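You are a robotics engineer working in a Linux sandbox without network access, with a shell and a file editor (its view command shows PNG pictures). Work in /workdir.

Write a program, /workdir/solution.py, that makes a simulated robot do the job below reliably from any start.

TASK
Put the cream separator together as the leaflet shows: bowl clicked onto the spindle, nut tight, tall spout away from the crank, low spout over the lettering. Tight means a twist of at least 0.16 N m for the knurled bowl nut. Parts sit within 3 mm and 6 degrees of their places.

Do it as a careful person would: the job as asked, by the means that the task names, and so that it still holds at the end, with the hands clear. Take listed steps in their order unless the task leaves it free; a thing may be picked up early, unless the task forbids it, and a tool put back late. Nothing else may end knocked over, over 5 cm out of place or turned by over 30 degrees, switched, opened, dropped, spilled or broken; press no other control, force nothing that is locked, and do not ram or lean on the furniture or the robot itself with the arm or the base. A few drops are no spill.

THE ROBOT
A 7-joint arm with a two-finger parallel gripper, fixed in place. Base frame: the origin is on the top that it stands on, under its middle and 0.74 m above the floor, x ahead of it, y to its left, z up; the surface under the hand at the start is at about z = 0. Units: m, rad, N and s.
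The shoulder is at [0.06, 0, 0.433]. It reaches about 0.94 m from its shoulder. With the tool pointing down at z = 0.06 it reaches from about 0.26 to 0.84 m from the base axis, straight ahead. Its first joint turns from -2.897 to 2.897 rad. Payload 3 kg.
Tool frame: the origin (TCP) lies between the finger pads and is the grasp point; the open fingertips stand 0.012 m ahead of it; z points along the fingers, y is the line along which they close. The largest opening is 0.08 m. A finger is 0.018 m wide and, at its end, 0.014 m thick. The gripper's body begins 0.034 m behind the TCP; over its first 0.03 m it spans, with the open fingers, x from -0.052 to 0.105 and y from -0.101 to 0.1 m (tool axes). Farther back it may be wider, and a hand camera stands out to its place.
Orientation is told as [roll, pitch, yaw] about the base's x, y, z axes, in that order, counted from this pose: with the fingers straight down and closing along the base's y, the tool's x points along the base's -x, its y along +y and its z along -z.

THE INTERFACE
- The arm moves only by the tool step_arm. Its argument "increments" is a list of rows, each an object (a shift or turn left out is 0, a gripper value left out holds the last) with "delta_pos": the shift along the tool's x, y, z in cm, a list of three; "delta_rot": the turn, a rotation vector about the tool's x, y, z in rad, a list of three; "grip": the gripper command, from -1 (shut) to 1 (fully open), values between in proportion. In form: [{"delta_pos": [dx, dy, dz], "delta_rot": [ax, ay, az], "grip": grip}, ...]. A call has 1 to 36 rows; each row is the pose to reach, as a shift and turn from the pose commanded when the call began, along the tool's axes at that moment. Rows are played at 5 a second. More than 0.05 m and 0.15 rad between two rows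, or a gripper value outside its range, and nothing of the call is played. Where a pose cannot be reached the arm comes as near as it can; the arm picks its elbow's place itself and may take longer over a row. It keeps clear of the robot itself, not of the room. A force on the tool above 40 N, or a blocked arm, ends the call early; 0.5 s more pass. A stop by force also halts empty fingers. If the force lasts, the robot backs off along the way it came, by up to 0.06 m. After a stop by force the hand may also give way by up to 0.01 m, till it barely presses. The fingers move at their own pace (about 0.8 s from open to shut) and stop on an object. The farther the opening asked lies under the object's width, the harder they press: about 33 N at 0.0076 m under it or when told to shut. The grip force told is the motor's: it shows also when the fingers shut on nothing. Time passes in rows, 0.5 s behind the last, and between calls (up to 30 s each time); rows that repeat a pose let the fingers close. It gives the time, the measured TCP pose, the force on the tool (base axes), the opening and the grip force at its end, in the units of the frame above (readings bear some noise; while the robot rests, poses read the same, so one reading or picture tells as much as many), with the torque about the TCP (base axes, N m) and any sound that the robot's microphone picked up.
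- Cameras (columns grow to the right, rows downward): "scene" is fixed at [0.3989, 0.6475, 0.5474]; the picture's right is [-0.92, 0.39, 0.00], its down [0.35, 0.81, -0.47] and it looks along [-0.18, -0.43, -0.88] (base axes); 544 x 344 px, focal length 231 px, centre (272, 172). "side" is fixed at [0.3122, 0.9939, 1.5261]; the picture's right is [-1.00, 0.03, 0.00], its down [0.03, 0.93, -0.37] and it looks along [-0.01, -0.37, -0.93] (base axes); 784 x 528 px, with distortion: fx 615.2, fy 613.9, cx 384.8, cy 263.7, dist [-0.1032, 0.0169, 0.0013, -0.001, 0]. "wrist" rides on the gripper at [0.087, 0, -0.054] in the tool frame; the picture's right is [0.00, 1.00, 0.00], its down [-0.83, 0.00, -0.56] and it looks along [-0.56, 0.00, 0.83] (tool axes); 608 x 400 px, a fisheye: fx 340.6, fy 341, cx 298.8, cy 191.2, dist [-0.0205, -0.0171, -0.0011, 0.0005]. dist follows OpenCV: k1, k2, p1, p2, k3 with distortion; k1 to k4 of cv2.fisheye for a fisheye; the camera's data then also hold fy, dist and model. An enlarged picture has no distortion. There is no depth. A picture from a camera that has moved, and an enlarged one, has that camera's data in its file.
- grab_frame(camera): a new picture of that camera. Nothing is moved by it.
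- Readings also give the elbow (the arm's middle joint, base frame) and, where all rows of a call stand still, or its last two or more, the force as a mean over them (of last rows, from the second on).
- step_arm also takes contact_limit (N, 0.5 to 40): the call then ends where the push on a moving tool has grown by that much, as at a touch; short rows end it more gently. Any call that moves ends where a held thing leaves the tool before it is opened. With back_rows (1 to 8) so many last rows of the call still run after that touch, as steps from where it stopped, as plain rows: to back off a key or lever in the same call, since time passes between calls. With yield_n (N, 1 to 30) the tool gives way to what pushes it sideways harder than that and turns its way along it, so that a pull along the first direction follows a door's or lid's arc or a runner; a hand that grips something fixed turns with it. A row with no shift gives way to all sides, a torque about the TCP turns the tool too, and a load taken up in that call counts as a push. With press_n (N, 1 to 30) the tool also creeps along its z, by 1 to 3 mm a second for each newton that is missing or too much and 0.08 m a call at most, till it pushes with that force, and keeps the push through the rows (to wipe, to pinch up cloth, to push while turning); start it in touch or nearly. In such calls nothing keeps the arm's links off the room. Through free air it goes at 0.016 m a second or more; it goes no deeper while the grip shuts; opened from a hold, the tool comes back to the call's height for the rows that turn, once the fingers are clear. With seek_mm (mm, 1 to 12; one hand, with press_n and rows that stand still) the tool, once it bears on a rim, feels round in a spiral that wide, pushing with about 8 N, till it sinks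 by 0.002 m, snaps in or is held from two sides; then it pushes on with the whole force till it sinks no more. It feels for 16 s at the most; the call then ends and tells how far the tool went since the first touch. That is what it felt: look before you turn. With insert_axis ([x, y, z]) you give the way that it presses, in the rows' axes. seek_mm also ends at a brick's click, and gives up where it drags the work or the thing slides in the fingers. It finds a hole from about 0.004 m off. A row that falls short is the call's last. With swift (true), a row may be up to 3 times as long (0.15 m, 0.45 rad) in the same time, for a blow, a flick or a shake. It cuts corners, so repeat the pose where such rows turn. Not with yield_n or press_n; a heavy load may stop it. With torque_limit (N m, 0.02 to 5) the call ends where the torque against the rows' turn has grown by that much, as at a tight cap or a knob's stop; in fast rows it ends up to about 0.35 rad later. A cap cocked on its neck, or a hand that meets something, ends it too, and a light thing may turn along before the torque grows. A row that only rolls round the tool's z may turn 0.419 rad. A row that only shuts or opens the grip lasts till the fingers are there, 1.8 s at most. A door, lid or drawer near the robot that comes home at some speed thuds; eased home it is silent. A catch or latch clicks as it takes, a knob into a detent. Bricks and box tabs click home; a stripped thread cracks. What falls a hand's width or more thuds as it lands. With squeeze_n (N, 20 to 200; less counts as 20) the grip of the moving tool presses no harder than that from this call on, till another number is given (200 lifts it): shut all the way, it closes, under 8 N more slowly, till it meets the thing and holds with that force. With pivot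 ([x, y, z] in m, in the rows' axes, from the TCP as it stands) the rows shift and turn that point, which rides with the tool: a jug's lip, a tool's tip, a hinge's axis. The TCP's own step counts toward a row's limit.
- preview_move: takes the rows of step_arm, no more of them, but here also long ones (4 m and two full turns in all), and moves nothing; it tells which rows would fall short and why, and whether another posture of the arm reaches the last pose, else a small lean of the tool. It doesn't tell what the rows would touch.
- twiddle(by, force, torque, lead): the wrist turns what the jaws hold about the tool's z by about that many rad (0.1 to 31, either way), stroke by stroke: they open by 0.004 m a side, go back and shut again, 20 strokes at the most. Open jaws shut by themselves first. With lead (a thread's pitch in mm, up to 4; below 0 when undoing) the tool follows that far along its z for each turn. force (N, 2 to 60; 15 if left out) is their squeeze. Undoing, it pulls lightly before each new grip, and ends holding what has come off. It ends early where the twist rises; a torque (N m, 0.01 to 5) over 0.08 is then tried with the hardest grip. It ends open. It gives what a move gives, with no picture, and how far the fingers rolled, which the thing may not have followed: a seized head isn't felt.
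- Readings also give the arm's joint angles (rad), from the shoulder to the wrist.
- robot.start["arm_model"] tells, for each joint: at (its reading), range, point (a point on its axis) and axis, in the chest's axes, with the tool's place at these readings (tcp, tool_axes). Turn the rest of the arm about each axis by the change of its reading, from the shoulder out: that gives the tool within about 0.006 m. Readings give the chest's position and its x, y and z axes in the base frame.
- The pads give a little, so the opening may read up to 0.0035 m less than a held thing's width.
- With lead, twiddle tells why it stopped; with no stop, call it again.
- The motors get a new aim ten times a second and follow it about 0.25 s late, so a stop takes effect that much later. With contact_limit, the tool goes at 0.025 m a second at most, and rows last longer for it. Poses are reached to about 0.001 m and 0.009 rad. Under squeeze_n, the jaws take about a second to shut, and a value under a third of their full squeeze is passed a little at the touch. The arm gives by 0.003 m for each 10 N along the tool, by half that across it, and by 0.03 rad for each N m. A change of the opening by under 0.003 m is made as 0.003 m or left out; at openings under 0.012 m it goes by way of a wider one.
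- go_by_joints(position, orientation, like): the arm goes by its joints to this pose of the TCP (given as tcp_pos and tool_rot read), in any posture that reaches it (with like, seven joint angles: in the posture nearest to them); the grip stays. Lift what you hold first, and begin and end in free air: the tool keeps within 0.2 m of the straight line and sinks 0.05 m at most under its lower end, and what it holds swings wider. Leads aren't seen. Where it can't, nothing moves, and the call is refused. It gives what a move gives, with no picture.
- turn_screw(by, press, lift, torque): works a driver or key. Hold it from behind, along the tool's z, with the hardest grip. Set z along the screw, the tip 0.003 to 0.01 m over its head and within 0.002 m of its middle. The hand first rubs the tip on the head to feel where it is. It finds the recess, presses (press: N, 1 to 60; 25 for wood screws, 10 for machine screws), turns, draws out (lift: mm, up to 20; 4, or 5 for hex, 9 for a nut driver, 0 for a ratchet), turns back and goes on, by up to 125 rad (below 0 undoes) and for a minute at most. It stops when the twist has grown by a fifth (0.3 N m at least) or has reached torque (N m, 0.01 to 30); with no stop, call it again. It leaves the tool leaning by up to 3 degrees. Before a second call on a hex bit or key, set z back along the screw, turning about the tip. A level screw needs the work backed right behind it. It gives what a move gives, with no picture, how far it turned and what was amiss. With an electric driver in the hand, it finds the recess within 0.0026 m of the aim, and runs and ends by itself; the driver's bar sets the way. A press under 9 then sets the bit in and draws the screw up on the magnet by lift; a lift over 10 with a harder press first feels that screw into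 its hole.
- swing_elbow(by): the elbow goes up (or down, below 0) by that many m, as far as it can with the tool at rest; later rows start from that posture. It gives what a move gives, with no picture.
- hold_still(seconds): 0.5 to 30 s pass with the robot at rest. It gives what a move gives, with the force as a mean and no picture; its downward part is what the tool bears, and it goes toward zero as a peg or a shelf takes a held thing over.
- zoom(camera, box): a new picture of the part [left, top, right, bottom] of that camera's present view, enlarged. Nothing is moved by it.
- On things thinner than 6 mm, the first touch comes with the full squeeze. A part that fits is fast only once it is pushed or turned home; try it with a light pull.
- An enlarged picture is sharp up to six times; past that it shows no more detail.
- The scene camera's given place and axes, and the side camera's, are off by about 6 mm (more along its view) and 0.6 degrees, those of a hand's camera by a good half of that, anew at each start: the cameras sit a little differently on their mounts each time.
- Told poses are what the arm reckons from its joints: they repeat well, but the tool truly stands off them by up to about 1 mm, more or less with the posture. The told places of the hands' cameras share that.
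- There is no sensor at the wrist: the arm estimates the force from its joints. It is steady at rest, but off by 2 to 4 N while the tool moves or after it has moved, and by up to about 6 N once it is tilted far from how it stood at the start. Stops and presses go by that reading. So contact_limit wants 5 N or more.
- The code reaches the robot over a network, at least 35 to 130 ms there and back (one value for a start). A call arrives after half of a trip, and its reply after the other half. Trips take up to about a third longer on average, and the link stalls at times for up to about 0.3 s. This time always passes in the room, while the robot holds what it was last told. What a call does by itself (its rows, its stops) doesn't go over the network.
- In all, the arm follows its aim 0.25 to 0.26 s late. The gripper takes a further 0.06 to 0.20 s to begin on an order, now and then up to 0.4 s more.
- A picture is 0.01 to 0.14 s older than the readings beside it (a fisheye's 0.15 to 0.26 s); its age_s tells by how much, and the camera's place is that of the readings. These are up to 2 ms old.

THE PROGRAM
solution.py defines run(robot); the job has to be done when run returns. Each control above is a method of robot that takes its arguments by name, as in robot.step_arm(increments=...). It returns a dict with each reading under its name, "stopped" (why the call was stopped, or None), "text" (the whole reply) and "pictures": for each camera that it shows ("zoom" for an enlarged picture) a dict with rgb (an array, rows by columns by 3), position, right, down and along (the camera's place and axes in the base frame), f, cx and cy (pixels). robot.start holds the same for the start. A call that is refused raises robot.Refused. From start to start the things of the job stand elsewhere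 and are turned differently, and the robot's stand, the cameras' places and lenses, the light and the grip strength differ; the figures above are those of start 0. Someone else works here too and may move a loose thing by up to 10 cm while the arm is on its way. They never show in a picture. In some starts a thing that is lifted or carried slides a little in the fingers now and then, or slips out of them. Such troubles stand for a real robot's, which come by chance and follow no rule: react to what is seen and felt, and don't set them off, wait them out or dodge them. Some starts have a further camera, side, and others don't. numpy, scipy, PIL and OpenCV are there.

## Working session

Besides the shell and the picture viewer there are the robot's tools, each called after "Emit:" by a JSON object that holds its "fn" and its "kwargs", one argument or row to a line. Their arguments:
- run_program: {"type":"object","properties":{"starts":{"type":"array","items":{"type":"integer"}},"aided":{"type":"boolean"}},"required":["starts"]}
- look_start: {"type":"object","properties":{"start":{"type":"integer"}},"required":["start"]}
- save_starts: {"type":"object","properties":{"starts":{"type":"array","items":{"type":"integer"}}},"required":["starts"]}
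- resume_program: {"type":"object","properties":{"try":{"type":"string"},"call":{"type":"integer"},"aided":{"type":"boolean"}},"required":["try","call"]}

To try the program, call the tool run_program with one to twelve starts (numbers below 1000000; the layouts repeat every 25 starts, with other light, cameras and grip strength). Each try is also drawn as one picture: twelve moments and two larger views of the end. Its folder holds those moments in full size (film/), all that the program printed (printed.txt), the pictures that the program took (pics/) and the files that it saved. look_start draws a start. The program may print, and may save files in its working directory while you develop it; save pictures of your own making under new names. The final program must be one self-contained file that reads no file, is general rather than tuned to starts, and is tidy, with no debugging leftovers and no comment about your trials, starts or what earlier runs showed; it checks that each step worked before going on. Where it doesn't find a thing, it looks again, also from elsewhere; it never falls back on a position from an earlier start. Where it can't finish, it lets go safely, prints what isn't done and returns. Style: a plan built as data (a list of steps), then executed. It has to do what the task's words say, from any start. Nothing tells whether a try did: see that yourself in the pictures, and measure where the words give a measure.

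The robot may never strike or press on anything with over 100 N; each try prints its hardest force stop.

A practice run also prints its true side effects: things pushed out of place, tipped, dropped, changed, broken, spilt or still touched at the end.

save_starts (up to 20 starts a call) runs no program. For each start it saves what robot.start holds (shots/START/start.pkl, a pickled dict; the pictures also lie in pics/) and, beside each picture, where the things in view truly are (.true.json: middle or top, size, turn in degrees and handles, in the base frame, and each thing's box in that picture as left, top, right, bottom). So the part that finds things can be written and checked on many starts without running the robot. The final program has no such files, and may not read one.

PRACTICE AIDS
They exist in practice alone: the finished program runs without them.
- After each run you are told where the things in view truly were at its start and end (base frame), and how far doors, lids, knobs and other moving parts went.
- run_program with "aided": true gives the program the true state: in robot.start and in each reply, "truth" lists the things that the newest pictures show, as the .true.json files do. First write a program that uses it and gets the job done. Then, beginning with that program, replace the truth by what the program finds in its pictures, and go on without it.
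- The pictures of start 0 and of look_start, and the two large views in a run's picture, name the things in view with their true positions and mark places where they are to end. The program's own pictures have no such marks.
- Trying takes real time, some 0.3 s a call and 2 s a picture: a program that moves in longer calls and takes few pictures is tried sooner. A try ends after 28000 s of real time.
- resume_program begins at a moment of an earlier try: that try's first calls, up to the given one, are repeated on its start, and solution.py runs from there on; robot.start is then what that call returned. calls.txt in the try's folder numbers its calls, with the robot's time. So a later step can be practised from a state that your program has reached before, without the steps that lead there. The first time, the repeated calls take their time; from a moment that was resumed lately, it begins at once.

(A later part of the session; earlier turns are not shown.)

```bash
cd /workdir; cat src/h_plan.py; cat src/j_job.py
```

```text
# ---------------------------------------------------------------- the plan

@dataclass(frozen=True)
class Grip:
    """Where the pads bear on a part, in mm: at one of the `heights` on its axis, or on a wall `out` from it."""
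    heights: tuple
    width: float
    depths: tuple            # how far ahead of the TCP that place may lie
    lean: float = 15.0       # the most that the fingers may lean from the part's axis, in degrees
    least: float = 0.0       # and the least
    out: float = 0.0
    flare: float = 0.0       # how far the faces that they bear on lean from that axis, in degrees
    skew: float = 0.0        # how far askew the pads may come onto the lying part, which they turn as they close
    plays: tuple = (8, 4)    # room left for each pad on the way in
    slack: float = 3.0       # and on the way out
    feel: float = 0.0        # how much deeper the fingers go, to a touch
    force: float = 200.0     # the most that they squeeze with, in N


@dataclass(frozen=True)
class Step:
    """One picture of the leaflet: a part, what it is centred on, and its foot's height (mm) above the mat."""
    name: str
    shape: Shape
    onto: Shape
    seat: float
    entry: float             # its foot's height where it first meets the others
    slide: float = 0.0       # how far above its seat it may be let go
    nests: bool = False      # whether its foot goes into a rim, rather than over a stem or down a hole
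    yaw: float = None        # degrees from the crank, for a spout
    finish: str = None       # what fastens it
    travel: float = 0.0      # and how much farther down that takes it


PLAN = [
    Step("bowl bottom", BOWL, HOUSING, 96.5, 125, finish="click", travel=1.5),
    Step("distributor", DISTRIBUTOR, BOWL, 102.3, 222.5, slide=75),
    *(Step(f"disc {k + 1}", DISC, BOWL, 112 + 10 * k, 222.5, slide=70) for k in range(6)),
    Step("top disc", TOP_DISC, BOWL, 172, 222.5, slide=30),
    Step("hood", HOOD, BOWL, 102.3, 222.5, slide=10),
    Step("nut", NUT, BOWL, 210.2, 223.5, finish="tighten", travel=13.3),
    Step("tall spout", TALL_SPOUT, HOUSING, 118.3, 226, nests=True, yaw=180),
    Step("low spout", LOW_SPOUT, TALL_SPOUT, 198.2, 226, nests=True, yaw=-90),
    Step("float chamber", CHAMBER, LOW_SPOUT, 232.2, 240, nests=True),
    Step("float", FLOAT, CHAMBER, 242.2, 272, slide=8),
    Step("tank", TANK, CHAMBER, 262.5, 272, nests=True),
    Step("stopper", STOPPER, TANK, 273.7, 289, slide=4),
]
TORQUE, PITCH = 0.25, 2      # of the nut, in N m and mm
SQUAT = DISTRIBUTOR, DISC, TOP_DISC, NUT, FLOAT      # these fall back on their feet when let go at a slant

GRIPS = {
    BOWL: [Grip((100, 60, 80, 40), 15.8, (2,), lean=135, plays=(10, 4))],
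    DISTRIBUTOR: [Grip((19.5,), 26, (8,)), Grip((1,), 54, (3, 7), lean=180, least=75), Grip((22.5,), 26, (9,), lean=45, least=30)],
    DISC: [Grip((21.5,), 26, (9.2,)), Grip((1,), 58, (3, 7), lean=180, least=75), Grip((23.5,), 26, (9.2,), lean=30, least=30)],
    TOP_DISC: [Grip((22,), 26, (9,)), Grip((1,), 58, (3, 7), lean=180, least=75), Grip((24,), 26, (9.2,), lean=30, least=30)],
    HOOD: [Grip((104.2,), 32, (8.7,)), Grip((69, 45, 20), 68, (7,), lean=135, plays=(6, 4))],
    NUT: [Grip((8,), 31, (6, 2, 9), lean=105)],
    TALL_SPOUT: [Grip((80,), 4, (5,), out=47.9, plays=(8, 4, 2.2), slack=2.2), Grip((82,), 4, (7,), lean=60, least=30, out=47.9, slack=2.2)],
    LOW_SPOUT: [Grip((33,), 4, (4,), out=47.9), Grip((34,), 4, (6,), lean=60, least=30, out=47.9)],
    CHAMBER: [Grip((29,), 58, (3,)), Grip((31,), 58, (7,), lean=75, least=30)],
    FLOAT: [Grip((20,), 12, (7, 10), lean=45, plays=(8, 4, 1.6), slack=1.6), Grip((5.5,), 44, (3, 7), lean=180, least=75)],
    TANK: [Grip((60,), 4, (4,), out=62.5, flare=7.1), Grip((61,), 4, (6,), lean=60, least=30, out=62.5, flare=7.1)],
    STOPPER: [Grip((70, 75), 22, (3, 6, 9), lean=135, plays=(6, 4)), Grip((46, 25), 9.6, (8.5,), lean=135, plays=(6, 4), slack=10),
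              Grip((44, 36, 28, 20, 12), 9.6, (8.5,), lean=120, least=60, skew=60, plays=(4,), slack=10),
              Grip((70,), 19.7, (18.3,), lean=0, flare=90, plays=(4.5,), feel=3, force=20),
              Grip((70,), 20.5, (18.3,), lean=105, flare=77, plays=(5,), feel=3, force=20),
              Grip((73,), 24.8, (3, 6, 9), lean=135, out=1.4, flare=25, plays=(4,)),
              Grip((75,), 24.4, (3, 6, 9), lean=135, out=5, flare=45, plays=(4,))],
}


# ---------------------------------------------------------------- doing it

class Job:
    def __init__(self, robot):
        self.arm = Arm(robot)
        self.kinematics = self.arm.kinematics
        self.scene = self.planner = None
        self.held = self.origin = None       # the hold on the part between the pads, and where that was taken
        self.astray = None                   # a part that has left the hand and has not been seen since
        self.surveys = self.attempts = 0     # attempts at the seat with the present hold

    @property
    def carried(self):
        return Thing(self.held.shape, self.arm.pose @ self.held.pose.inverse)

    @property
    def load(self):
        """The hand and what it holds, in tool axes."""
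        return [Thing(hand(round(self.arm.gap, 2)), Pose())] + ([self.carried.at(self.held.pose.inverse)] if self.held else [])

    @property
    def remaining(self):
        return PLAN[len(self.scene.stack) - 1:] if self.scene else PLAN

    # ----- getting about

    def check_hold(self):
        if self.held and not self.arm.gripping:
            self.astray, self.held = self.carried, None
            raise Trouble("it slipped out of the fingers")

    def glide(self, *goals, **options):
        """Moves the tool; says why it was stopped, if it was."""
        stopped = self.arm.glide(*goals, **options)
        self.check_hold()
        return stopped

    def reach(self, *goals, **options):
        """Moves the tool through free air; says whether it got to the last goal."""
        for _ in range(3):
            stopped = self.glide(*goals, **options)
            if stopped not in (None, SHORT):
                self.glide(self.arm.aim.shifted(UP * 0.03), contact_limit=10)
                raise Trouble(f"the arm was stopped: {stopped}")
            goals, miss = goals[-1:], apart(goals[-1], self.arm.pose)
            if miss < 0.003 or miss > 0.03:
                break
        return miss < 0.005

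    def rise(self, by, **options):
        self.reach(self.arm.here.shifted(UP * by), **options)

    def cross(self, goal, by_joints):
        """Goes up and across to above the goal; says whether it got there."""
        arm, kinematics = self.arm, self.kinematics
        up, down = self.planner.route(arm.aim, arm.joints, goal, self.load, by_joints) or (None, None)
        if not up or not by_joints and any(map(kinematics.cramp, up + down)):
            return False
        if not by_joints:
            return self.reach(*(kinematics.forward(joints)[0] for joints in between(up[-1], down[-1], 0.1)))
        for joints in waypoints(up) + waypoints([up[-1], down[-1]], 0.6) + waypoints(down[:0:-1] or down):
            try:
                stopped = arm.swing_to(joints)
            except arm.robot.Refused:
                stopped = arm.glide(kinematics.forward(joints)[0])
            self.check_hold()
            if stopped not in (None, SHORT):
                raise Trouble(f"the arm was stopped: {stopped}")
        return norm((arm.pose.p - goal.p)[:2]) < 0.016

    def gets_to(self, goal, onward=0.0):
        """Goes up, across and down again, in a posture in which the arm can go `onward` farther down."""
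        arm, bottom = self.arm, goal.shifted(-UP * onward)
        if not any(self.cross(goal, by_joints) and self.planner.may_descend(arm.pose, arm.joints, bottom)
                   for by_joints in (False, True)):
            return False
        slow = np.arange(min(arm.aim.p[2] - goal.p[2], 0.09), 0.004, -0.013)
        return apart(arm.aim, goal) < 0.002 or self.reach(*(goal.shifted(UP * height) for height in slow), goal)

    def move(self, goal, onward=0.0):
        if not self.gets_to(goal, onward):
            raise Trouble("there is no clear way for the arm")

    # ----- looking

    def over(self, point, height):
        """The tool pose for looking down on the table round the point."""
        slant = math.atan2(max(0.03, norm(point[:2]) - 0.52), height)
        return self.arm.aimed(point, height / math.cos(slant), self.kinematics.azimuth(point), 0.47 - slant, 0.47)

    def move_over(self, point, height, aside=0.0):
        """Takes the camera over the point, or so many rad to one side, as nearly as the arm can get there."""
        pose, outward = self.over(point, height), heading(self.kinematics.azimuth(point))
        leans = sorted((0, 0.3, -0.3, 0.55, -0.55), key=lambda lean: abs(lean - aside))
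        if not any(self.gets_to(pose.turned(outward * lean, point)) for lean in leans):
            raise Trouble("the arm finds no place to look from")

    def view_over(self, point, half, height, aside=0.0):
        self.move_over(point, height, aside)
        return self.arm.look(point, half)

    def find_housing(self):
        """Finds the housing, and from several sides of it the true seat of the camera."""
        arm, first = self.arm, self.kinematics.azimuth(self.arm.pose.p)
        arm.set_gap(0.08)
        for azimuth in first + np.array([0, -0.5, 0.5, -1, 1]):
            arm.travel(self.over(0.5 * heading(azimuth), 0.6))
            housing = housing_in(arm.look())
            if housing and housing.score > 0.55:
                break
        else:
            raise Trouble("the housing is not to be seen")
        views, pad_views = [], []
        for distance, yaw, tilt, off in ((0.34, -1.5, 0.55, 0.45), (0.35, -1.2, 0, 0.6), (0.31, 0, 0.3, 0.3), (0.48, 0.3, 0, 0.35),
                                         (0.35, 1.5, 0, 0.6), (0.33, 1.5, 0.55, 0.7), (0.32, 3.1, -0.1, 0.4)):
            pose = arm.aimed(housing.middle, distance, self.kinematics.azimuth(housing.middle) + yaw, tilt, off)
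            if arm.travel(pose):
                views.append(arm.look(housing.cloud, 0.015))
                if len(views) % 2:
                    pad_views.append(arm.look(arm.pose(PADS.sketch), 0.012))
        doubt = spread(0.006, 0.005, 0.015, 0.03)
        housing = max((housing.at(upright(housing.pose.p, housing.pose.yaw + yaw)) for yaw in circle(4)),
                      key=lambda turned: sum(fit(turned, [view], doubt).score for view in views[::2]))
        arm.correction, housing = calibrate(housing, views, pad_views)
        self.scene = Scene(housing)
        self.planner = Planner(self.kinematics, self.scene)

    def find_leaflet(self):
        """Finds where the leaflet stands behind the mat, so that the arm can keep off it."""
        frame, fits = self.scene.mat.pose, []
        spots = self.scene.spots(frame([0, 0.26, 0]), 0.66, 0.16, 0.006)
        for x, y in ((0.29, 0.26), (0.35, 0.1), (-0.29, 0.26), (-0.35, 0.1)):
            self.rise(max(0.0, 0.42 - self.arm.pose.p[2]))
            self.move_over(frame([x, y, 0.05]), 0.54)
            view, near = self.arm.look(), spots[abs(frame.inverse(spots)[:, 0] - x) < 0.35] * [1, 1, 0]
            guesses = distinct(scan(LEAFLET, 0, frame.yaw + np.arange(-0.8, 0.8, 0.04), view, near, 0.004), 5)
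            fits += [fit(guess, [view], spread(0.006, 0.001, 0.005, 0.04)) for guess in guesses]
            if any(thing.score > 0.4 for thing in fits):
                break
        self.scene.leaflets = distinct(fits, 1)

    def take_stock(self, views, spots):
        """Brings the list of loose things up to date; a spout is seen from above, where nothing hides its tube."""
        scene = self.scene
        for thing in scene.take_stock([step.shape for step in self.remaining] + [HOLDER], views, spots):
            if thing.shape in SPOUTS:
                view, others = [self.view_over(thing.middle, 0.13, 0.33)], scene.things(thing)
                scene.update(thing, best_spin(fit(thing, view, spread(0.003, 0.003, 0.05), others), view, others))

    def survey(self):
        """Looks along the whole table for the loose parts, each time from other places."""
        frame, count = self.scene.mat.pose, 5 + self.surveys % 3
        across, height = (0.02, -0.06, 0.1)[self.surveys % 3], (0.52, 0.46, 0.42)[self.surveys % 3]
        self.surveys += 1
        self.arm.set_gap(0.08)
        views = [self.view_over(frame([x, across, 0]), 0.52 * height, height) for x in np.linspace(0.44, -0.44, count)]
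        self.take_stock(views, self.scene.spots(frame([0, 0.04, 0]), 0.62, 0.28))

    def look_round(self, part):
        """Looks for what has moved round the part's place; and for the part, if it is missing, on top of other things too."""
        scene, point = self.scene, part.middle * [1, 1, 0]
        self.rise(0.03)
        self.arm.set_gap(0.08)
        self.take_stock([self.view_over(point, 0.2, 0.46)], scene.spots(point, 0.16, 0.16))
        if len(scene.loose_like(part.shape)) < sum(step.shape is part.shape for step in self.remaining):
            spots = scene.perches(point, 0.13)
            views = [self.view_over(point + UP * spots[:, 2].max(), 0.12, 0.3, aside) for aside in (0.3, -0.3)]
            scene.loose += scene.rummage(part.shape, views, spots)

    def inspect(self, thing):
        """The thing as seen from where the hand is now; None where too little of it is in view."""
        others, view = self.scene.things(thing), self.arm.look(thing.sketch, 0.02)
        if len(view.outline(thing, others)[0]) < 40:
            return None
        seen = fit(thing, [view], spread(0.004, 0.003, 0.06, 0.05), others)
        if seen.score < 0.6:
            seen = max(seen, fit(thing, [view], spread(0.01, 0.005, 0.15, 0.2), others), key=lambda t: t.score)
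        seen.score -= max(0, colour_miss(seen, [view], others) - 0.25)
        if seen.pose.tilt > 1 and abs(self.scene.height(seen.cloud)) < 0.005:
            seen = self.scene.grounded(seen, view)
        return like_spun(seen, thing)

    def in_hand(self):
        """Measures how the part sits between the pads."""
        tool, part = self.arm.pose, self.carried
        views = [self.arm.look(part.pose(part.shape.solids[0].surface(12 * MM)), 0.014)]
        slips = [np.r_[size * axis, 0, 0, 0] for size, axis in zip((0.002, 0.0005, 0.002), tool.R.T)]
        twists = [size * np.r_[np.cross(axis, part.middle - tool.p), axis] for size, axis in zip((0.02, 0.08, 0.03), tool.R.T)]
        doubt = np.array(slips + twists)
        seen = fit(part, views, doubt, self.scene.stack)
        if seen.score < 0.65:
            seen = max(seen, fit(part, views, 3 * doubt, self.scene.stack), key=lambda t: t.score)
        if part.shape in SPOUTS:
            views.append(self.arm.look(part.sketch))
            if len(views[1].outline(Thing(TUBES[part.shape], seen.pose), [seen])[0]) > 25:
                seen = best_spin(seen, views, self.scene.stack, 0.25)
< truncated lines 271-304 >
...      planner.tried.append(gripper.pose)
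            self.arm.set_gap(hold.opening if hold else 0.08)
            in_sight = hold and planner.in_sight(part, hold)
            if in_sight:
                self.hover_at(part, hold)
            else:
                self.move_over(part.middle, 0.3)
            part = self.look_closely(part, gripper)
            if hold and planner.pick_cost(part, hold) < np.inf:
                if not in_sight:
                    self.hover_at(part, hold)
                return part, hold
        return None

    def make_room(self, part, seat=None):
        """Like `approach`, for a neighbour that keeps the hand from the part."""
        part = min(self.scene.loose_like(part.shape), key=lambda seen: norm(seen.middle - part.middle))
        self.planner.shunned = [part]
        neighbours = self.planner.in_the_way(part, seat)
        return next(filter(None, (self.approach(other) for other in neighbours if other in self.scene.loose)), None)

    def choose(self, step):
        """Hovers over the part to take next: one that the step would shut in, the step's own, or one that is in its way."""
        scene, seat = self.scene, self.berth(step)
        if not scene.loose_like(step.shape):
            self.survey()
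        if not scene.loose_like(step.shape):
            self.astray = Thing(step.shape, self.seat(step))
            raise Trouble("it is not to be seen on the table")
        coming = Thing(step.shape, self.seat(step))
        for part in self.planner.shut_in_by(coming):
            self.planner.shunned = [coming]
            if part in scene.loose and (found := self.approach(part) or self.make_room(part)):
                return found
        self.planner.shunned = []
        for part in sorted(scene.loose_like(step.shape), key=lambda thing: -thing.score):
            if part in scene.loose and (found := self.approach(part, seat)):
                return found
        part = scene.loose_like(step.shape)[0]
        if not scene.on_stack(part):
            if found := self.make_room(part, seat):
                return found
            part = scene.loose_like(step.shape)[0]
            if not self.shove(part) and not scene.doubted(part):
                scene.dismiss(part)
                self.survey()
        self.planner.tried.clear()
        raise Trouble("there was no room for the hand round it")

    def shove(self, part):
        """Pushes the part gently out of a corner; says whether there was a way."""
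        start, end = self.planner.shove(part) or (None, None)
        if not start:
            return False
        self.arm.set_gap(0)
        self.move(start.shifted(UP * 0.03), 0.03)
        if self.lower(start, 0.002, contact_limit=6):
            self.glide(end, contact_limit=8, pace=0.005)
            self.reach(self.arm.aim.shifted(0.004 * unit(start.p - end.p)))
        self.scene.loose.remove(part)
        self.look_round(part.shifted((end.p - start.p) / 2))
        return True

    def pick(self, step):
        arm, (part, hold) = self.arm, self.choose(step)
        tool, way = part.pose @ hold.first, way_in(part, hold)
        before = tool.shifted(-way)
        self.reach(before.shifted((arm.aim.p - before.p) * UP), before, pace=0.012)
        arrived = self.lower(tool, 0.002, hold.grip.feel * MM, unit(way), contact_limit=6)
        if arrived:
            arm.close(hold.grip.force)
        if not (arrived and arm.gripping and -0.004 < arm.gap - hold.width < 0.003):
            arm.set_gap(hold.opening)
            self.reach(before, pace=0.012)
            self.look_round(part)
            raise Trouble("the fingers did not close on it as they should" if arrived else "the fingers met something on their way in")
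        self.scene.loose.remove(part)
        self.held, self.attempts = hold, 0
        shift = self.planner.way_out(self.carried, Thing(hand(hold.width), tool))
        self.origin = self.carried.pose.shifted(shift)
        if shift.any():
            self.reach(arm.aim.shifted(UP * 0.002), arm.aim.shifted(UP * 0.002 + shift), pace=0.005)
        self.rise(0.04, pace=0.011)
        self.in_hand()

    # ----- setting a part down

    def seat(self, step):
        housing, base = self.scene.stack[0].pose, next(thing.pose for thing in self.scene.stack if thing.shape is step.onto)
        mouth = base(UP * (housing.p[2] + step.entry * MM - base.p[2]))
        return upright([*mouth[:2], housing.p[2] + step.seat * MM], housing.yaw + math.radians(step.yaw or 0))

    def berth(self, step, yaws=None):
        yaws = [0] if step.yaw is not None else circle(12) if yaws is None else yaws
        return Berth([self.seat(step) @ upright([0, 0, 0], yaw) for yaw in yaws], step.slide * MM,
                     0.1 if step.finish == "tighten" else STEEPEST + 0.1)

    def holding(self, pose):
        """The tool's pose that puts the held part at this one."""
        return pose @ self.held.pose

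    def lower(self, goal, within, beyond=0.0, way=-UP, **feel):
        """Goes straight along the way to the goal's level, or to a touch `beyond` it; says whether the tool got within so much."""
        arm = self.arm
        for _ in range(5):
            before = arm.pose.p
            self.glide(arm.aim.shifted(way * ((goal.p - arm.aim.p) @ way + beyond)), **feel)
            if (goal.p - arm.pose.p) @ way < within:
                return True
            if (arm.pose.p - before) @ way < MM:
                break
        return False

    def let_go(self):
        self.arm.set_gap(self.held.release)
        self.astray, self.held = self.carried, None
        self.rise(0.055, pace=0.014)
        self.arm.set_gap(0.07)

    def park(self, seat=None):
        """Sets the held part down on a free place, such that it can be taken from there to the seat."""
        places = (self.planner.place(self.carried, self.held, berth)[1]
                  for berth in self.planner.berths(self.carried, seat) if berth is not seat)
        goal = next(filter(None, places), self.origin)
        over = goal.shifted(UP * 0.025)
        self.move(self.holding(over), 0.025)
        self.in_hand()
        self.reach(self.holding(over), pace=0.012)
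        self.lower(self.holding(goal), 0.002, 0.002, contact_limit=6, pace=0.002)
        self.let_go()
        part, self.astray = self.astray, None
        if abs(part.shape.rests - part.pose.tilt).min() < 0.3:
            self.scene.loose.append(part)
        else:
            self.look_round(part)

    def set_down_here(self):
        self.lower(self.arm.aim.shifted(-UP * self.scene.height(self.carried.cloud)), 0.002, contact_limit=6)
        self.let_go()

    def line_up(self, step):
        """Holds the part over its seat; gives the pose at which to let go, or None if the hold does not allow it."""
        seat, yaws = self.seat(step), None
        for _ in range(5):
            goal = self.planner.place(self.carried, self.held, self.berth(step, yaws))[1]
            if goal is None:
                if yaws is None:
                    return None
                yaws = None
                continue
            yaws, height = [goal.yaw - seat.yaw], seat.p[2] + (step.entry - step.seat + 22) * MM - goal.p[2]
            self.move(self.holding(goal.shifted(UP * height)), height)
            self.in_hand()
            if apart(self.carried.pose, goal.shifted(UP * height)) < 0.006:
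                return goal
        raise Trouble("it will not stay still in the fingers")

    def ease_down(self, goal, beyond=0.0):
        """Lowers the part to the goal's height, giving way to what guides it; says whether it got there."""
        return self.lower(self.holding(goal), 0.0025, beyond, pace=0.003, yield_n=3, contact_limit=10)

    def thread_on(self, step, goal):
        """Lowers a part over a stem or down a hole, and feels for the way if it catches."""
        beyond = 0.003 if goal.p[2] < self.seat(step).p[2] + MM else 0
        goal = goal.shifted(UP * step.travel * MM)
        if self.ease_down(goal, beyond):
            return True
        self.in_hand()
        if self.carried.pose.p[2] < goal.p[2] + 0.0025:
            return True
        self.arm.do("step_arm", increments=[{}] * 4, press_n=8, seek_mm=3, insert_axis=(-UP @ self.arm.pose.R).tolist())
        return self.ease_down(goal, beyond)

    def nest(self, goal):
        """Lowers a wide part into the rim under it, a little to this side or that if it catches, and centres it over the housing."""
        over, feel = goal.shifted(UP * 0.011), {"pace": 0.003, "contact_limit": 10}
        centred = goal.shifted((self.scene.mat.pose.p - goal.p) * [1, 1, 0])
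        for aside in [0] + [0.0014 * heading(2.4 * k) for k in range(7)]:
            if not self.lower(self.holding(over), 0.002, **feel):
                break
            self.in_hand()
            self.glide(self.holding(over.shifted(aside)), **feel)
            self.lower(self.holding(goal), 0.0025, **feel)
            self.in_hand()
            if self.carried.pose.tilt < 0.03 and self.carried.pose.p[2] < goal.p[2] + 0.0025:
                self.glide(self.holding(centred.shifted(UP * MM)), **feel)
                return self.lower(self.holding(centred), 0.0025, MM, contact_limit=6)
        return False

    def insert(self, step, goal):
        """Lowers the lined-up part to the goal, or else lifts it off again."""
        above = goal.shifted(UP * (self.seat(step).p[2] + (step.entry - step.seat + 6) * MM - goal.p[2]))
        self.reach(self.holding(above), pace=0.012)
        if not (self.nest(goal) if step.nests else self.thread_on(step, goal)):
            self.glide(self.arm.here.shifted(UP * (above.p[2] - self.carried.pose.p[2])), pace=0.006, yield_n=3)
            raise Trouble("it does not go down")

    def click(self, step):
        """Presses the part down, each time harder, till it is heard to snap in."""
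        for force in (14, 22, 30, 37):
            if not self.arm.heard_click:
                self.glide(self.arm.aim.shifted(-UP * 0.02), contact_limit=force, pace=0.003)
        if not self.arm.heard_click:
            self.rise(0.04, pace=0.005)
            raise Trouble("it does not click home")

    def tighten(self, step):
        """Runs the nut down till the twist rises with it on its seat; else takes it off again."""
        for _ in range(4):
            stopped = self.arm.do("twiddle", by=25, force=20, torque=TORQUE, lead=PITCH)
            if stopped:
                break
        if "twist" in (stopped or "") and self.carried.pose.p[2] < self.seat(step).p[2] + 0.003:
            return
        for _ in range(4):
            if self.arm.do("twiddle", by=-25, force=30, torque=2 * TORQUE, lead=-PITCH):
                break
        self.let_go()
        raise Trouble("it does not run down tight")

    def place(self, step):
        """Takes the held part to its seat; or sets it down again, if it is another or the hold won't do."""
        if self.held.shape is not step.shape:
            return self.park()
        self.attempts += 1
        goal = self.line_up(step) if self.attempts < 3 else None
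        if goal is None:
            return self.park(self.berth(step))
        self.arm.heard_click = False
        self.insert(step, goal)
        if step.finish:
            getattr(self, step.finish)(step)
        self.let_go()
        self.account_for(step, fastened=bool(step.finish))

    def account_for(self, step, fastened=False):
        """Finds out where the part went that left the hand: onto its seat, or elsewhere."""
        scene, part, seat = self.scene, self.astray, self.seat(step)
        if part.shape is not step.shape or norm((part.middle - seat.p)[:2]) > 0.1:
            self.astray = None
            return self.look_round(part)
        seated = part.at(upright(seat.p, part.pose.yaw if step.yaw is None else seat.yaw))
        azimuth, rim, views = self.kinematics.azimuth(seat.p), part.shape.bounds[1][1], []
        for pose in (self.over(seated.middle, 0.3) if part.shape in SPOUTS else None,
                     *(self.arm.aimed(seated.middle, 0.25, azimuth + yaw) for yaw in (0.0, 1.2))):
            if pose:
                self.gets_to(pose)
            views.append(self.arm.look(np.vstack([seated.sketch, part.sketch]), 0.06 if part.shape in SPOUTS else 0.02))
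            seen = max((fit(guess, views, spread(0.0015, 0.004, 0.03, 0.05), scene.stack) for guess in (seated, part)),
                       key=lambda thing: thing.score)
            if part.shape in SPOUTS:
                seen = best_spin(seen, views, scene.stack)
            off = seated.pose.inverse @ seen.pose
            good = (seen.score > 0.5 and norm(off.p[:2]) < (0.003 if step.onto is BOWL else 0.0023) and -0.005 < off.p[2] < 0.0022
                    and off.tilt < min(0.08, 0.0018 / rim) and (step.yaw is None or abs(off.yaw) < 0.07))
            if good:
                break
        self.astray = None
        if fastened or good and not step.finish:
            return scene.stack.append(seen if good else seated)
        if seen.score > 0.5 and off.p[2] > -0.005:
            if not step.finish and norm(off.p) < 0.005 and off.tilt < 0.1 and not self.planner.within_reach(seen):
                print(f"{step.name}: it may sit up to {norm(off.p) / MM:.0f} mm off, where the fingers cannot get at it")
                return scene.stack.append(seen)
            scene.loose.append(seen)
            raise Trouble("it does not sit right")
        self.look_round(part)
        raise Trouble("it is not on its seat")

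    def fit_part(self, step):
        """Works at the step till the part is seen on its seat."""
        self.planner.tried.clear()
        for _ in range(18):
            try:
                if self.astray:
                    self.account_for(step)
                elif self.held:
                    self.place(step)
                else:
                    self.pick(step)
            except (Trouble, self.arm.robot.Refused) as trouble:
                print(f"{step.name}: {trouble}")
            if step not in self.remaining:
                return
        raise Trouble(f"the {step.name} would not go on")

    def withdraw(self):
        """Sets down what is in the hand, and takes the hand clear."""
        for set_down in (self.park, self.park, self.set_down_here):
            try:
                if self.held:
                    set_down()
                return self.rise(max(0.0, 0.5 - self.arm.pose.p[2]))
            except (Trouble, self.arm.robot.Refused) as trouble:
                print(f"On withdrawing: {trouble}")


def run(robot):
    job = Job(robot)
    try:
        job.find_housing()
        job.find_leaflet()
        job.survey()
        for step in PLAN:
            job.fit_part(step)
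    except Exception as trouble:
        print(f"Stopped: {trouble}. Not done: {', '.join(step.name for step in job.remaining)}.")
    else:
        print("The separator is together.")
    job.withdraw()
```

```bash
cd /workdir; cat src/i_grasp.py
```

```text
# ---------------------------------------------------------------- choosing how to hold

COLUMN = np.r_[0, 0.008, 0.018, np.arange(0.03, 0.36, 0.03)]
STEEPEST = math.radians(62)


def squared_up(thing):
    """A round thing's pose spun so that its x axis lies the way it leans."""
    if not thing.shape.round:
        return thing
    axis = thing.pose.axis
    return thing.at(Pose(thing.pose.p, turn(UP * bearing(axis)) @ turn([0, thing.pose.tilt, 0])))


@dataclass
class Hold:
    """The tool's pose in a part's axes before and after the fingers close, the gaps to go
    in with, to close on and to leave with, and a cost for being less than ideal."""
    shape: Shape
    grip: Grip
    first: Pose
    pose: Pose
    opening: float
    width: float
    release: float
    cost: float


@lru_cache
def holds(shape):
    found, spins = [], [upright([0, 0, 0], yaw) for yaw in circle(24)]
    for rank, grip in enumerate(GRIPS[shape]):
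        leans = [math.radians(lean) for lean in np.arange(-grip.lean, grip.lean + 1, 15) if abs(lean) >= grip.least]
        sides = (1, -1) if grip.out or grip.flare else (0,)
        for lean, height, depth, side in itertools.product(leans, grip.heights, grip.depths, sides):
            R = turn([-side * math.radians(grip.flare), 0, 0]) @ turn([0, lean, 0]) @ TOOL_DOWN
            pose = Pose(([0, side * grip.out, height] - depth * R[:, 2]) * MM, R)
            if shape.round and room(Thing(hand((grip.width + 4) * MM), pose), [Thing(shape, Pose())]) < MM / 2:
                continue
            for tight, play in enumerate(grip.plays):
                gaps = np.minimum(grip.width + 2 * np.array([play, 0, grip.slack]), 80) * MM
                cost = 3 * angle_between(R[:, 2], -UP) + 2 * (rank + tight) + 0.3 * (grip.depths.index(depth) + grip.heights.index(height))
                found += [Hold(shape, grip, spin @ pose, spin @ pose, *gaps, cost) for spin in spins]
    return found


def askew(part, hold):
    """That hold on a lying part, with the pads coming in turned about the vertical by various angles."""
    up = UP @ part.pose.R
    if abs(hold.pose.R[:, 1] @ up) < 0.05:
        for angle in np.radians(np.arange(-hold.grip.skew, hold.grip.skew + 1, 7.5)):
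            opening = hold.opening + hold.width * (1 / math.cos(angle) - 1) + 0.018 * abs(math.tan(angle))
            first = hold.pose.turned(up * angle, hold.pose(UP * hold.grip.depths[0] * MM))
            yield replace(hold, first=first, opening=opening, cost=hold.cost + 2 * abs(angle))


def holds_on(part):
    """The holds in which the fingers point down at the part as it now rests."""
    plain = [hold for hold in holds(part.shape) if downward(part.pose, hold)]
    return [way for hold in plain for way in (askew(part, hold) if hold.grip.skew else [hold])]


def downward(pose, hold, steepest=STEEPEST):
    """Whether the fingers point down well enough when they so hold a part at that pose."""
    return -pose.R[2] @ hold.pose.axis > math.cos(steepest)


def way_in(part, hold):
    """The last stretch of the hand's way to that hold: down or, for a wall, into the part's mouth."""
    return -0.022 * (part.pose.axis if hold.grip.out > 20 else UP)


def room_to_enter(gripper, way, others, rises):
    return min(room(gripper.shifted(-way), others, rises), room(gripper.shifted(-way / 2), others), room(gripper, others))


def hover(part, hold):
    """The tool's pose straight above the way in to that hold, with the fingers clear of the part."""
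    tool = (part.pose @ hold.first).shifted(-way_in(part, hold))
    return tool.shifted(UP * (part.cloud[:, 2].max() + 0.045 - tool.p[2]))


def between(first, last, step):
    return np.linspace(first, last, 2 + int(abs(last - first).max() / step))


def waypoints(postures, step=0.3):
    """Few postures along the given ones, the first left out and none farther than a step from the one before."""
    fine = [joints for first, last in zip(postures, postures[1:]) for joints in between(first, last, 0.1)[1:]]
    kept = [postures[0]]
    for joints, following in zip(fine, fine[1:] + [np.inf]):
        if abs(following - kept[-1]).max() > step:
            kept.append(joints)
    return kept[1:]


def crowding(clearance):
    return (max(0, 0.014 - clearance) / 0.004) ** 2 if clearance > 1.5 * MM else np.inf


def cheapest(options, cost_of, good):
    """The least (cost, result) among the options, each a (least possible cost, ...) tuple."""
    best = np.inf, None
    for least, *option in sorted(options, key=lambda option: option[0]):
        if least >= best[0]:
            break
        cost, result = cost_of(*option, best[0] - least)
        if least + cost < best[0]:
            best = least + cost, result
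        if best[0] < least + good:
            break
    return best


@dataclass
class Berth:
    """The poses in which a part may be set down, how far above them it may be let go,
    and the steepest that the fingers may then stand."""
    poses: list
    slide: float = 0.0
    steepest: float = STEEPEST


class Planner:
    """Finds tool poses that the arm can reach and that keep the hand clear."""

    def __init__(self, kinematics, scene):
        self.kinematics, self.scene = kinematics, scene
        self.tried = []                      # tool poses that have been tried in the present step
        self.shunned = []                    # things from which a part is being cleared away

    def awkwardness(self, tool):
        """A quick guess at how much the wrist is strained."""
        outward = heading(self.kinematics.azimuth(tool.p))
        level = swing(tool.axis, -UP) @ tool.R @ TOOL_DOWN
        roll = abs(wrap(bearing(level[:, 0]) - bearing(outward) - math.pi / 4))
        return 0.1 * roll + 3 * max(0, roll - 2.2) + 1.5 * angle_between(tool.axis, -UP) ** 2

    def forearm_room(self, joints, *without):
        return room(self.kinematics.forearm(joints), self.scene.things(self.scene.pedestal, *without), ample=0.05)

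    def strain(self, tool, part):
        """The cost of the arm's posture, there and a little above."""
        postures = [self.kinematics.solve(tool)]
        while postures[-1] is not None and len(postures) < 3:
            postures.append(self.kinematics.solve(tool.shifted(UP * 0.05 * len(postures)), postures[-1]))
        if postures[-1] is None:
            return np.inf
        joints, clearance = postures[0], self.forearm_room(postures[0], part)
        if clearance < 0.02:
            return np.inf
        margin = np.minimum(joints - self.kinematics.low, self.kinematics.high - joints)[[4, 5, 6]].min()
        return 8 * max(0, 0.4 - margin) + 2 * abs(joints[2]) + 10 * max(map(self.kinematics.cramp, postures)) + 100 * (0.05 - clearance)

    def load_room(self, joints, load):
        """How far the load, given in tool axes, is from everything at that posture."""
        pose = self.kinematics.forward(joints)[0]
        return min(min(self.scene.height(swept.sketch), room(swept, self.scene.things()))
                   for swept in (thing.at(pose @ thing.pose) for thing in load))

    def is_clear(self, first, last, load, by_joints):
        """Whether arm and load keep clear of everything between two postures."""
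        scene = self.scene
        for k, joints in enumerate(between(first, last, 0.1)):
            if by_joints:
                arm = min(self.forearm_room(joints, scene.mast), self.forearm_room(joints) + (0.01 if k > 1 else 0.1))
            else:
                arm = room(Thing(WRIST, self.kinematics.forward(joints)[0]), scene.things(scene.pedestal))
            if arm < 0.018 or self.load_room(joints, load) < 0.018:
                return False
        return True

    def step_up(self, pose, joints, load, free):
        """The tool's pose and the posture a little higher: straight up or, if `free` and that
        has no room or makes the arm writhe, leaning outward and to the side with most room."""
        def reached(pose):
            higher = self.kinematics.solve(pose, joints)
            if higher is not None and abs(higher[2]) < max(0.35, abs(joints[2]) + 0.05) and self.forearm_room(higher) > 0.01 and (
                    abs(higher - joints).max() < 0.3 or self.is_clear(joints, higher, load, True)):
                return pose, higher

        if pose.p[2] > 0.66:
            return None
        straight, outward = reached(pose.shifted(UP * 0.025)), self.kinematics.azimuth(pose.p)
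        if not free or straight and self.load_room(straight[1], load) > MM:
            return straight
        for rise, aside in ((0.025, 0.012), (0.008, 0.025)):
            leaning = [pose.turned(heading(outward + math.pi / 2) * lean, pose.p).shifted(UP * rise) for lean in (0, 0.07, 0.14)]
            options = filter(None, (reached(at.shifted(aside * heading(outward + angle))) for at in leaning for angle in circle(6)))
            clearance, best = max(((self.load_room(option[1], load), option) for option in options),
                                  key=lambda pair: pair[0], default=(0, None))
            if clearance > 0.004 or straight:
                return best if clearance > 0.004 else straight
        return None

    def route(self, start, joints, goal, load, by_joints):
        """The postures up from the start and from the goal, as far as the lowest clear way between them."""
        last = self.kinematics.solve(goal)
        if last is None or self.forearm_room(last) < 0.01:
            return None
        columns, tops = ([joints], [last]), {0: start, 1: goal}
        while not self.is_clear(columns[0][-1], columns[1][-1], load, by_joints):
            for side in sorted(tops, key=lambda side: tops[side].p[2]):
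                if higher := self.step_up(tops.pop(side), columns[side][-1], load, by_joints):
                    tops[side] = higher[0]
                    columns[side].append(higher[1])
                    break
            else:
                return None
        return columns

    def may_descend(self, top, joints, bottom):
        """Whether the forearm, from this posture at the top, stays clear on the way to the bottom."""
        for share in np.linspace(0, 1, 5):
            joints = self.kinematics.solve(bottom.shifted((top.p - bottom.p) * (1 - share)), joints)
            if joints is None or self.forearm_room(joints) < 0.014:
                return False
        return True

    def in_sight(self, part, hold):
        """Whether the hand's camera sees the part while the hand hovers to take it so."""
        points, eye = thinned(part.cloud, 20), hover(part, hold)(EYE)
        hidden = [other.hides(points, eye) for other in self.scene.things(part) if norm(other.middle - eye) < other.shape.radius + 0.15]
        return np.any(hidden, 0).mean() < 0.4

    def may_slide(self, part, goal):
        """Whether the part can slide to that pose without running into anything."""
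        others = self.scene.things(part)
        enough = min(0, room(part, others)) - 4 * MM
        stations = (part.at(partway(part.pose, goal, share)) for share in np.linspace(1, 0.1, 10))
        return all(self.scene.height(at.sketch) > -4 * MM and room(at, others) > enough for at in stations)

    def pick_cost(self, part, hold, limit=np.inf):
        tool, way, others = part.pose @ hold.first, way_in(part, hold), self.scene.things(part)
        gripper, tries = Thing(hand(hold.opening), tool), sum(apart(tool, old) < 0.04 for old in self.tried)
        if tries > 3 or self.scene.height(gripper.sketch) < MM or room_to_enter(gripper, way, [part], COLUMN[:6]) < MM:
            return np.inf
        if hold.grip.skew and not self.may_slide(part, tool @ hold.pose.inverse):
            return np.inf
        cost = crowding(room_to_enter(gripper, way, others, COLUMN)) + 5 * tries
        return cost + self.strain(tool, part) + 3 * (not self.in_sight(part, hold)) if cost < limit else np.inf

    def place(self, part, hold, berth, least=-MM):
        """The cost of the best way to set a part so held in the berth, and the part's pose at release."""
        others, needed = self.scene.things(part), min(3, hold.grip.slack) * MM

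        def cost_of(pose, limit):
            rise = 0.0
            while True:
                gripper = Thing(hand(hold.release), (pose @ hold.pose).shifted(UP * rise))
                clearance = min(room(gripper, others, COLUMN[:8]), self.scene.height(gripper.sketch) + MM)
                if clearance > needed or rise >= berth.slide:
                    break
                rise = min(berth.slide, rise + needed - clearance + MM)
            if clearance < least:
                return np.inf, None
            cost = crowding(clearance + 0.004) + 20 * rise
            return cost + (self.strain(gripper.pose, part) if cost < limit else 0), pose.shifted(UP * rise)

        return cheapest([(self.awkwardness(pose @ hold.pose), pose) for pose in berth.poses
                         if downward(pose, hold, berth.steepest)], cost_of, 0.3 + 20 * berth.slide)

    def grasp(self, part, berth):
        """The best hold for taking the part to the berth, or None."""
        def cost_of(hold, limit):
            cost = self.pick_cost(part, hold, limit)
            return cost + (self.place(part, hold, berth, MM)[0] if cost < limit else 0), hold

        options = [(hold.cost + self.awkwardness(part.pose @ hold.first), hold) for hold in holds_on(part)
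                   if any(downward(pose, hold, berth.steepest) for pose in berth.poses[:1])]
        return cheapest(options, cost_of, 1.0 + 20 * berth.slide)[1]

    def way_out(self, part, gripper):
        """The sideways shift, if any is needed, after which the part comes up from under its neighbours."""
        others, rises = self.scene.things(part), np.arange(0.004, 0.2, 0.006)
        enough = min(2 * MM, room(part, others) - MM)

        def cost_of(shift, limit):
            stations = [UP * 0.002 + shift * k for k in (0.33, 0.67, 1)]
            clearance = min(room(part.shifted(shift), others, rises), room(gripper.shifted(shift), others, COLUMN),
                            *(room(thing.shifted(by), others) + MM for by in stations for thing in (part, gripper)))
            return max(0, 0.005 - clearance), shift

        if room(part, others, rises) > enough:
            return np.zeros(3)
        shifts = [length * heading(angle) for length in (0, 0.01, 0.02, 0.03, 0.045) for angle in circle(12 if length else 1)]
        return cheapest([(0.02 * norm(shift), shift) for shift in shifts], cost_of, 1e-6)[1]

    def free_spots(self, part):
        """A few places with room round them, each wholly on the mat or wholly off it."""
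        scene = self.scene
        spots = scene.spots(scene.mat.pose([0, 0.06, 0]), 0.36, 0.18, 0.02)
        spots = spots[abs(scene.mat.pose.inverse(spots)[:, 1] - MAT.bounds[1][1]) > part.shape.radius]
        brink = np.maximum(0, -0.04 - scene.mat.pose.inverse(spots)[:, 1])
        others = np.concatenate([thinned(thing.cloud, 400) for thing in scene.things(part)])
        free = np.array([norm((others - spot)[:, :2]).min() for spot in spots])
        worth = np.minimum(free, 0.13) - 0.3 * (abs(norm(spots) - 0.5) + brink) - 0.05 * norm(spots - part.middle) + spots[:, 2]
        for other in self.shunned:
            worth -= 2 * np.maximum(0, 0.28 - norm(spots - other.middle))
        best = []
        for spot in spots[np.argsort(-worth)]:
            if len(best) < 4 and all(norm(spot - other) > 0.06 for other in best):
                best.append(spot)
        return best

    def berths(self, part, seat=None):
        """Where to take the part, best first: to its seat, to stand free, or to lie where it is easier to take."""
        def clear(tilt, spot):
            poses = [resting(part.shape, tilt, yaw).shifted(spot) for yaw in self.kinematics.azimuth(spot) + circle(12)]
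            return [pose for pose in poses if room(part.at(pose), self.scene.things(part), COLUMN[:7]) > 0.01]

        if seat:
            yield seat
        spots, onward = self.free_spots(part), seat
        for tilt in () if part.shape is STOPPER else (0, 0.6) if part.shape in SQUAT else (0,):
            onward = Berth([pose for spot in spots[:2] for pose in clear(tilt, spot)], 0.008)
            yield onward
        if part.pose.tilt > 1 and part.shape.round or part.shape is STOPPER:
            for spot in spots:
                poses = clear(max(part.shape.rests[:2]), spot)[::2]
                yield Berth([pose for pose in poses if not onward or self.grasp(part.at(pose), onward)], 0.008)

    def within_reach(self, part, limit=np.inf):
        return any(self.pick_cost(part, hold) < limit for hold in holds_on(part))

    def shut_in_by(self, coming):
        """The loose parts that could no longer be taken with ease once that one is on the stack."""
        def ease(part, *added):
            planner = Planner(self.kinematics, copy(self.scene))
            planner.scene.loose = [*self.scene.loose_like(HOLDER), *added]
            return cheapest([(0, hold) for hold in holds_on(part)], lambda hold, limit: (planner.pick_cost(part, hold, limit), hold), 8)[0]

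        return [part for part in self.scene.loose if part.shape in GRIPS and part.shape is not coming.shape
                and norm((part.middle - coming.middle)[:2]) < 0.25 and (later := ease(part, coming)) > 8 and ease(part) < later - 4]

    def any_grasp(self, part, seat):
        if self.within_reach(part):
            return next(filter(None, (self.grasp(part, berth) for berth in self.berths(part, seat))), None)

    def in_the_way(self, part, seat):
        """The neighbours of a part that can't be taken, those first whose going would free it."""
        def rank(other):
            self.scene.loose.remove(other)
            freed = self.any_grasp(part, seat)
            self.scene.loose.append(other)
            return not freed, other.distance(part.cloud).min()

        return sorted([other for other in self.scene.loose if other.shape in GRIPS and other.shape is not part.shape
                       and other.distance(part.cloud).min() < 0.12], key=rank)

    def pusher(self, part, push):
        """The tool's pose from which the shut fingers can make that push, or None."""
        scene, way, others = self.scene, unit(push), self.scene.things(part)
        for lift, lean, yaw in itertools.product((0.002, 0.012), (0, -0.2, 0.2), circle(4)):
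            R = turn(way * lean) @ turn(UP * (bearing(way) + yaw)) @ TOOL_DOWN
            tips = Thing(Shape(*hand(0).solids[:2]), Pose(R=R)).sketch
            level = part.cloud[:, 2].min() + lift
            met = part.cloud[part.cloud[:, 2] > level + 0.003]
            if not len(met):
                break
            behind = met[met @ way < (met @ way).min() + 0.003].mean(0) - way * ((tips @ way).max() + 0.008)
            start = Thing(hand(0), Pose([*behind[:2], level - tips[:, 2].min()], R))
            track = [start.shifted((push + 0.008 * way) * share) for share in np.linspace(0, 1, 5)]
            if (all(scene.height(at.sketch) > MM and room(at, others, COLUMN) > 3 * MM for at in track)
                    and all(self.strain(at.pose, part) < 4 for at in track[::4])):
                return start.pose
        return None

    def shove(self, part):
        """The tool's first and last pose for a push after which the part could be taken, or None."""
        def cost_of(push, limit):
            start = self.may_slide(part, part.pose.shifted(push)) and self.pusher(part, push)
            self.scene.loose.remove(part)
            freed = start and self.within_reach(part.shifted(push), 5)
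            self.scene.loose.append(part)
            return (0, (start, start.shifted(push + 0.008 * unit(push)))) if freed else (np.inf, None)

        pushes = [length * heading(bearing(part.pose.axis) + angle) for length in (0.03, 0.05, 0.075, 0.1, 0.13) for angle in circle(36)]
        return cheapest([(norm(push) + 0.05 * abs(np.cross(unit(push), part.pose.axis)[2]), push) for push in pushes], cost_of, 1)[1]
```

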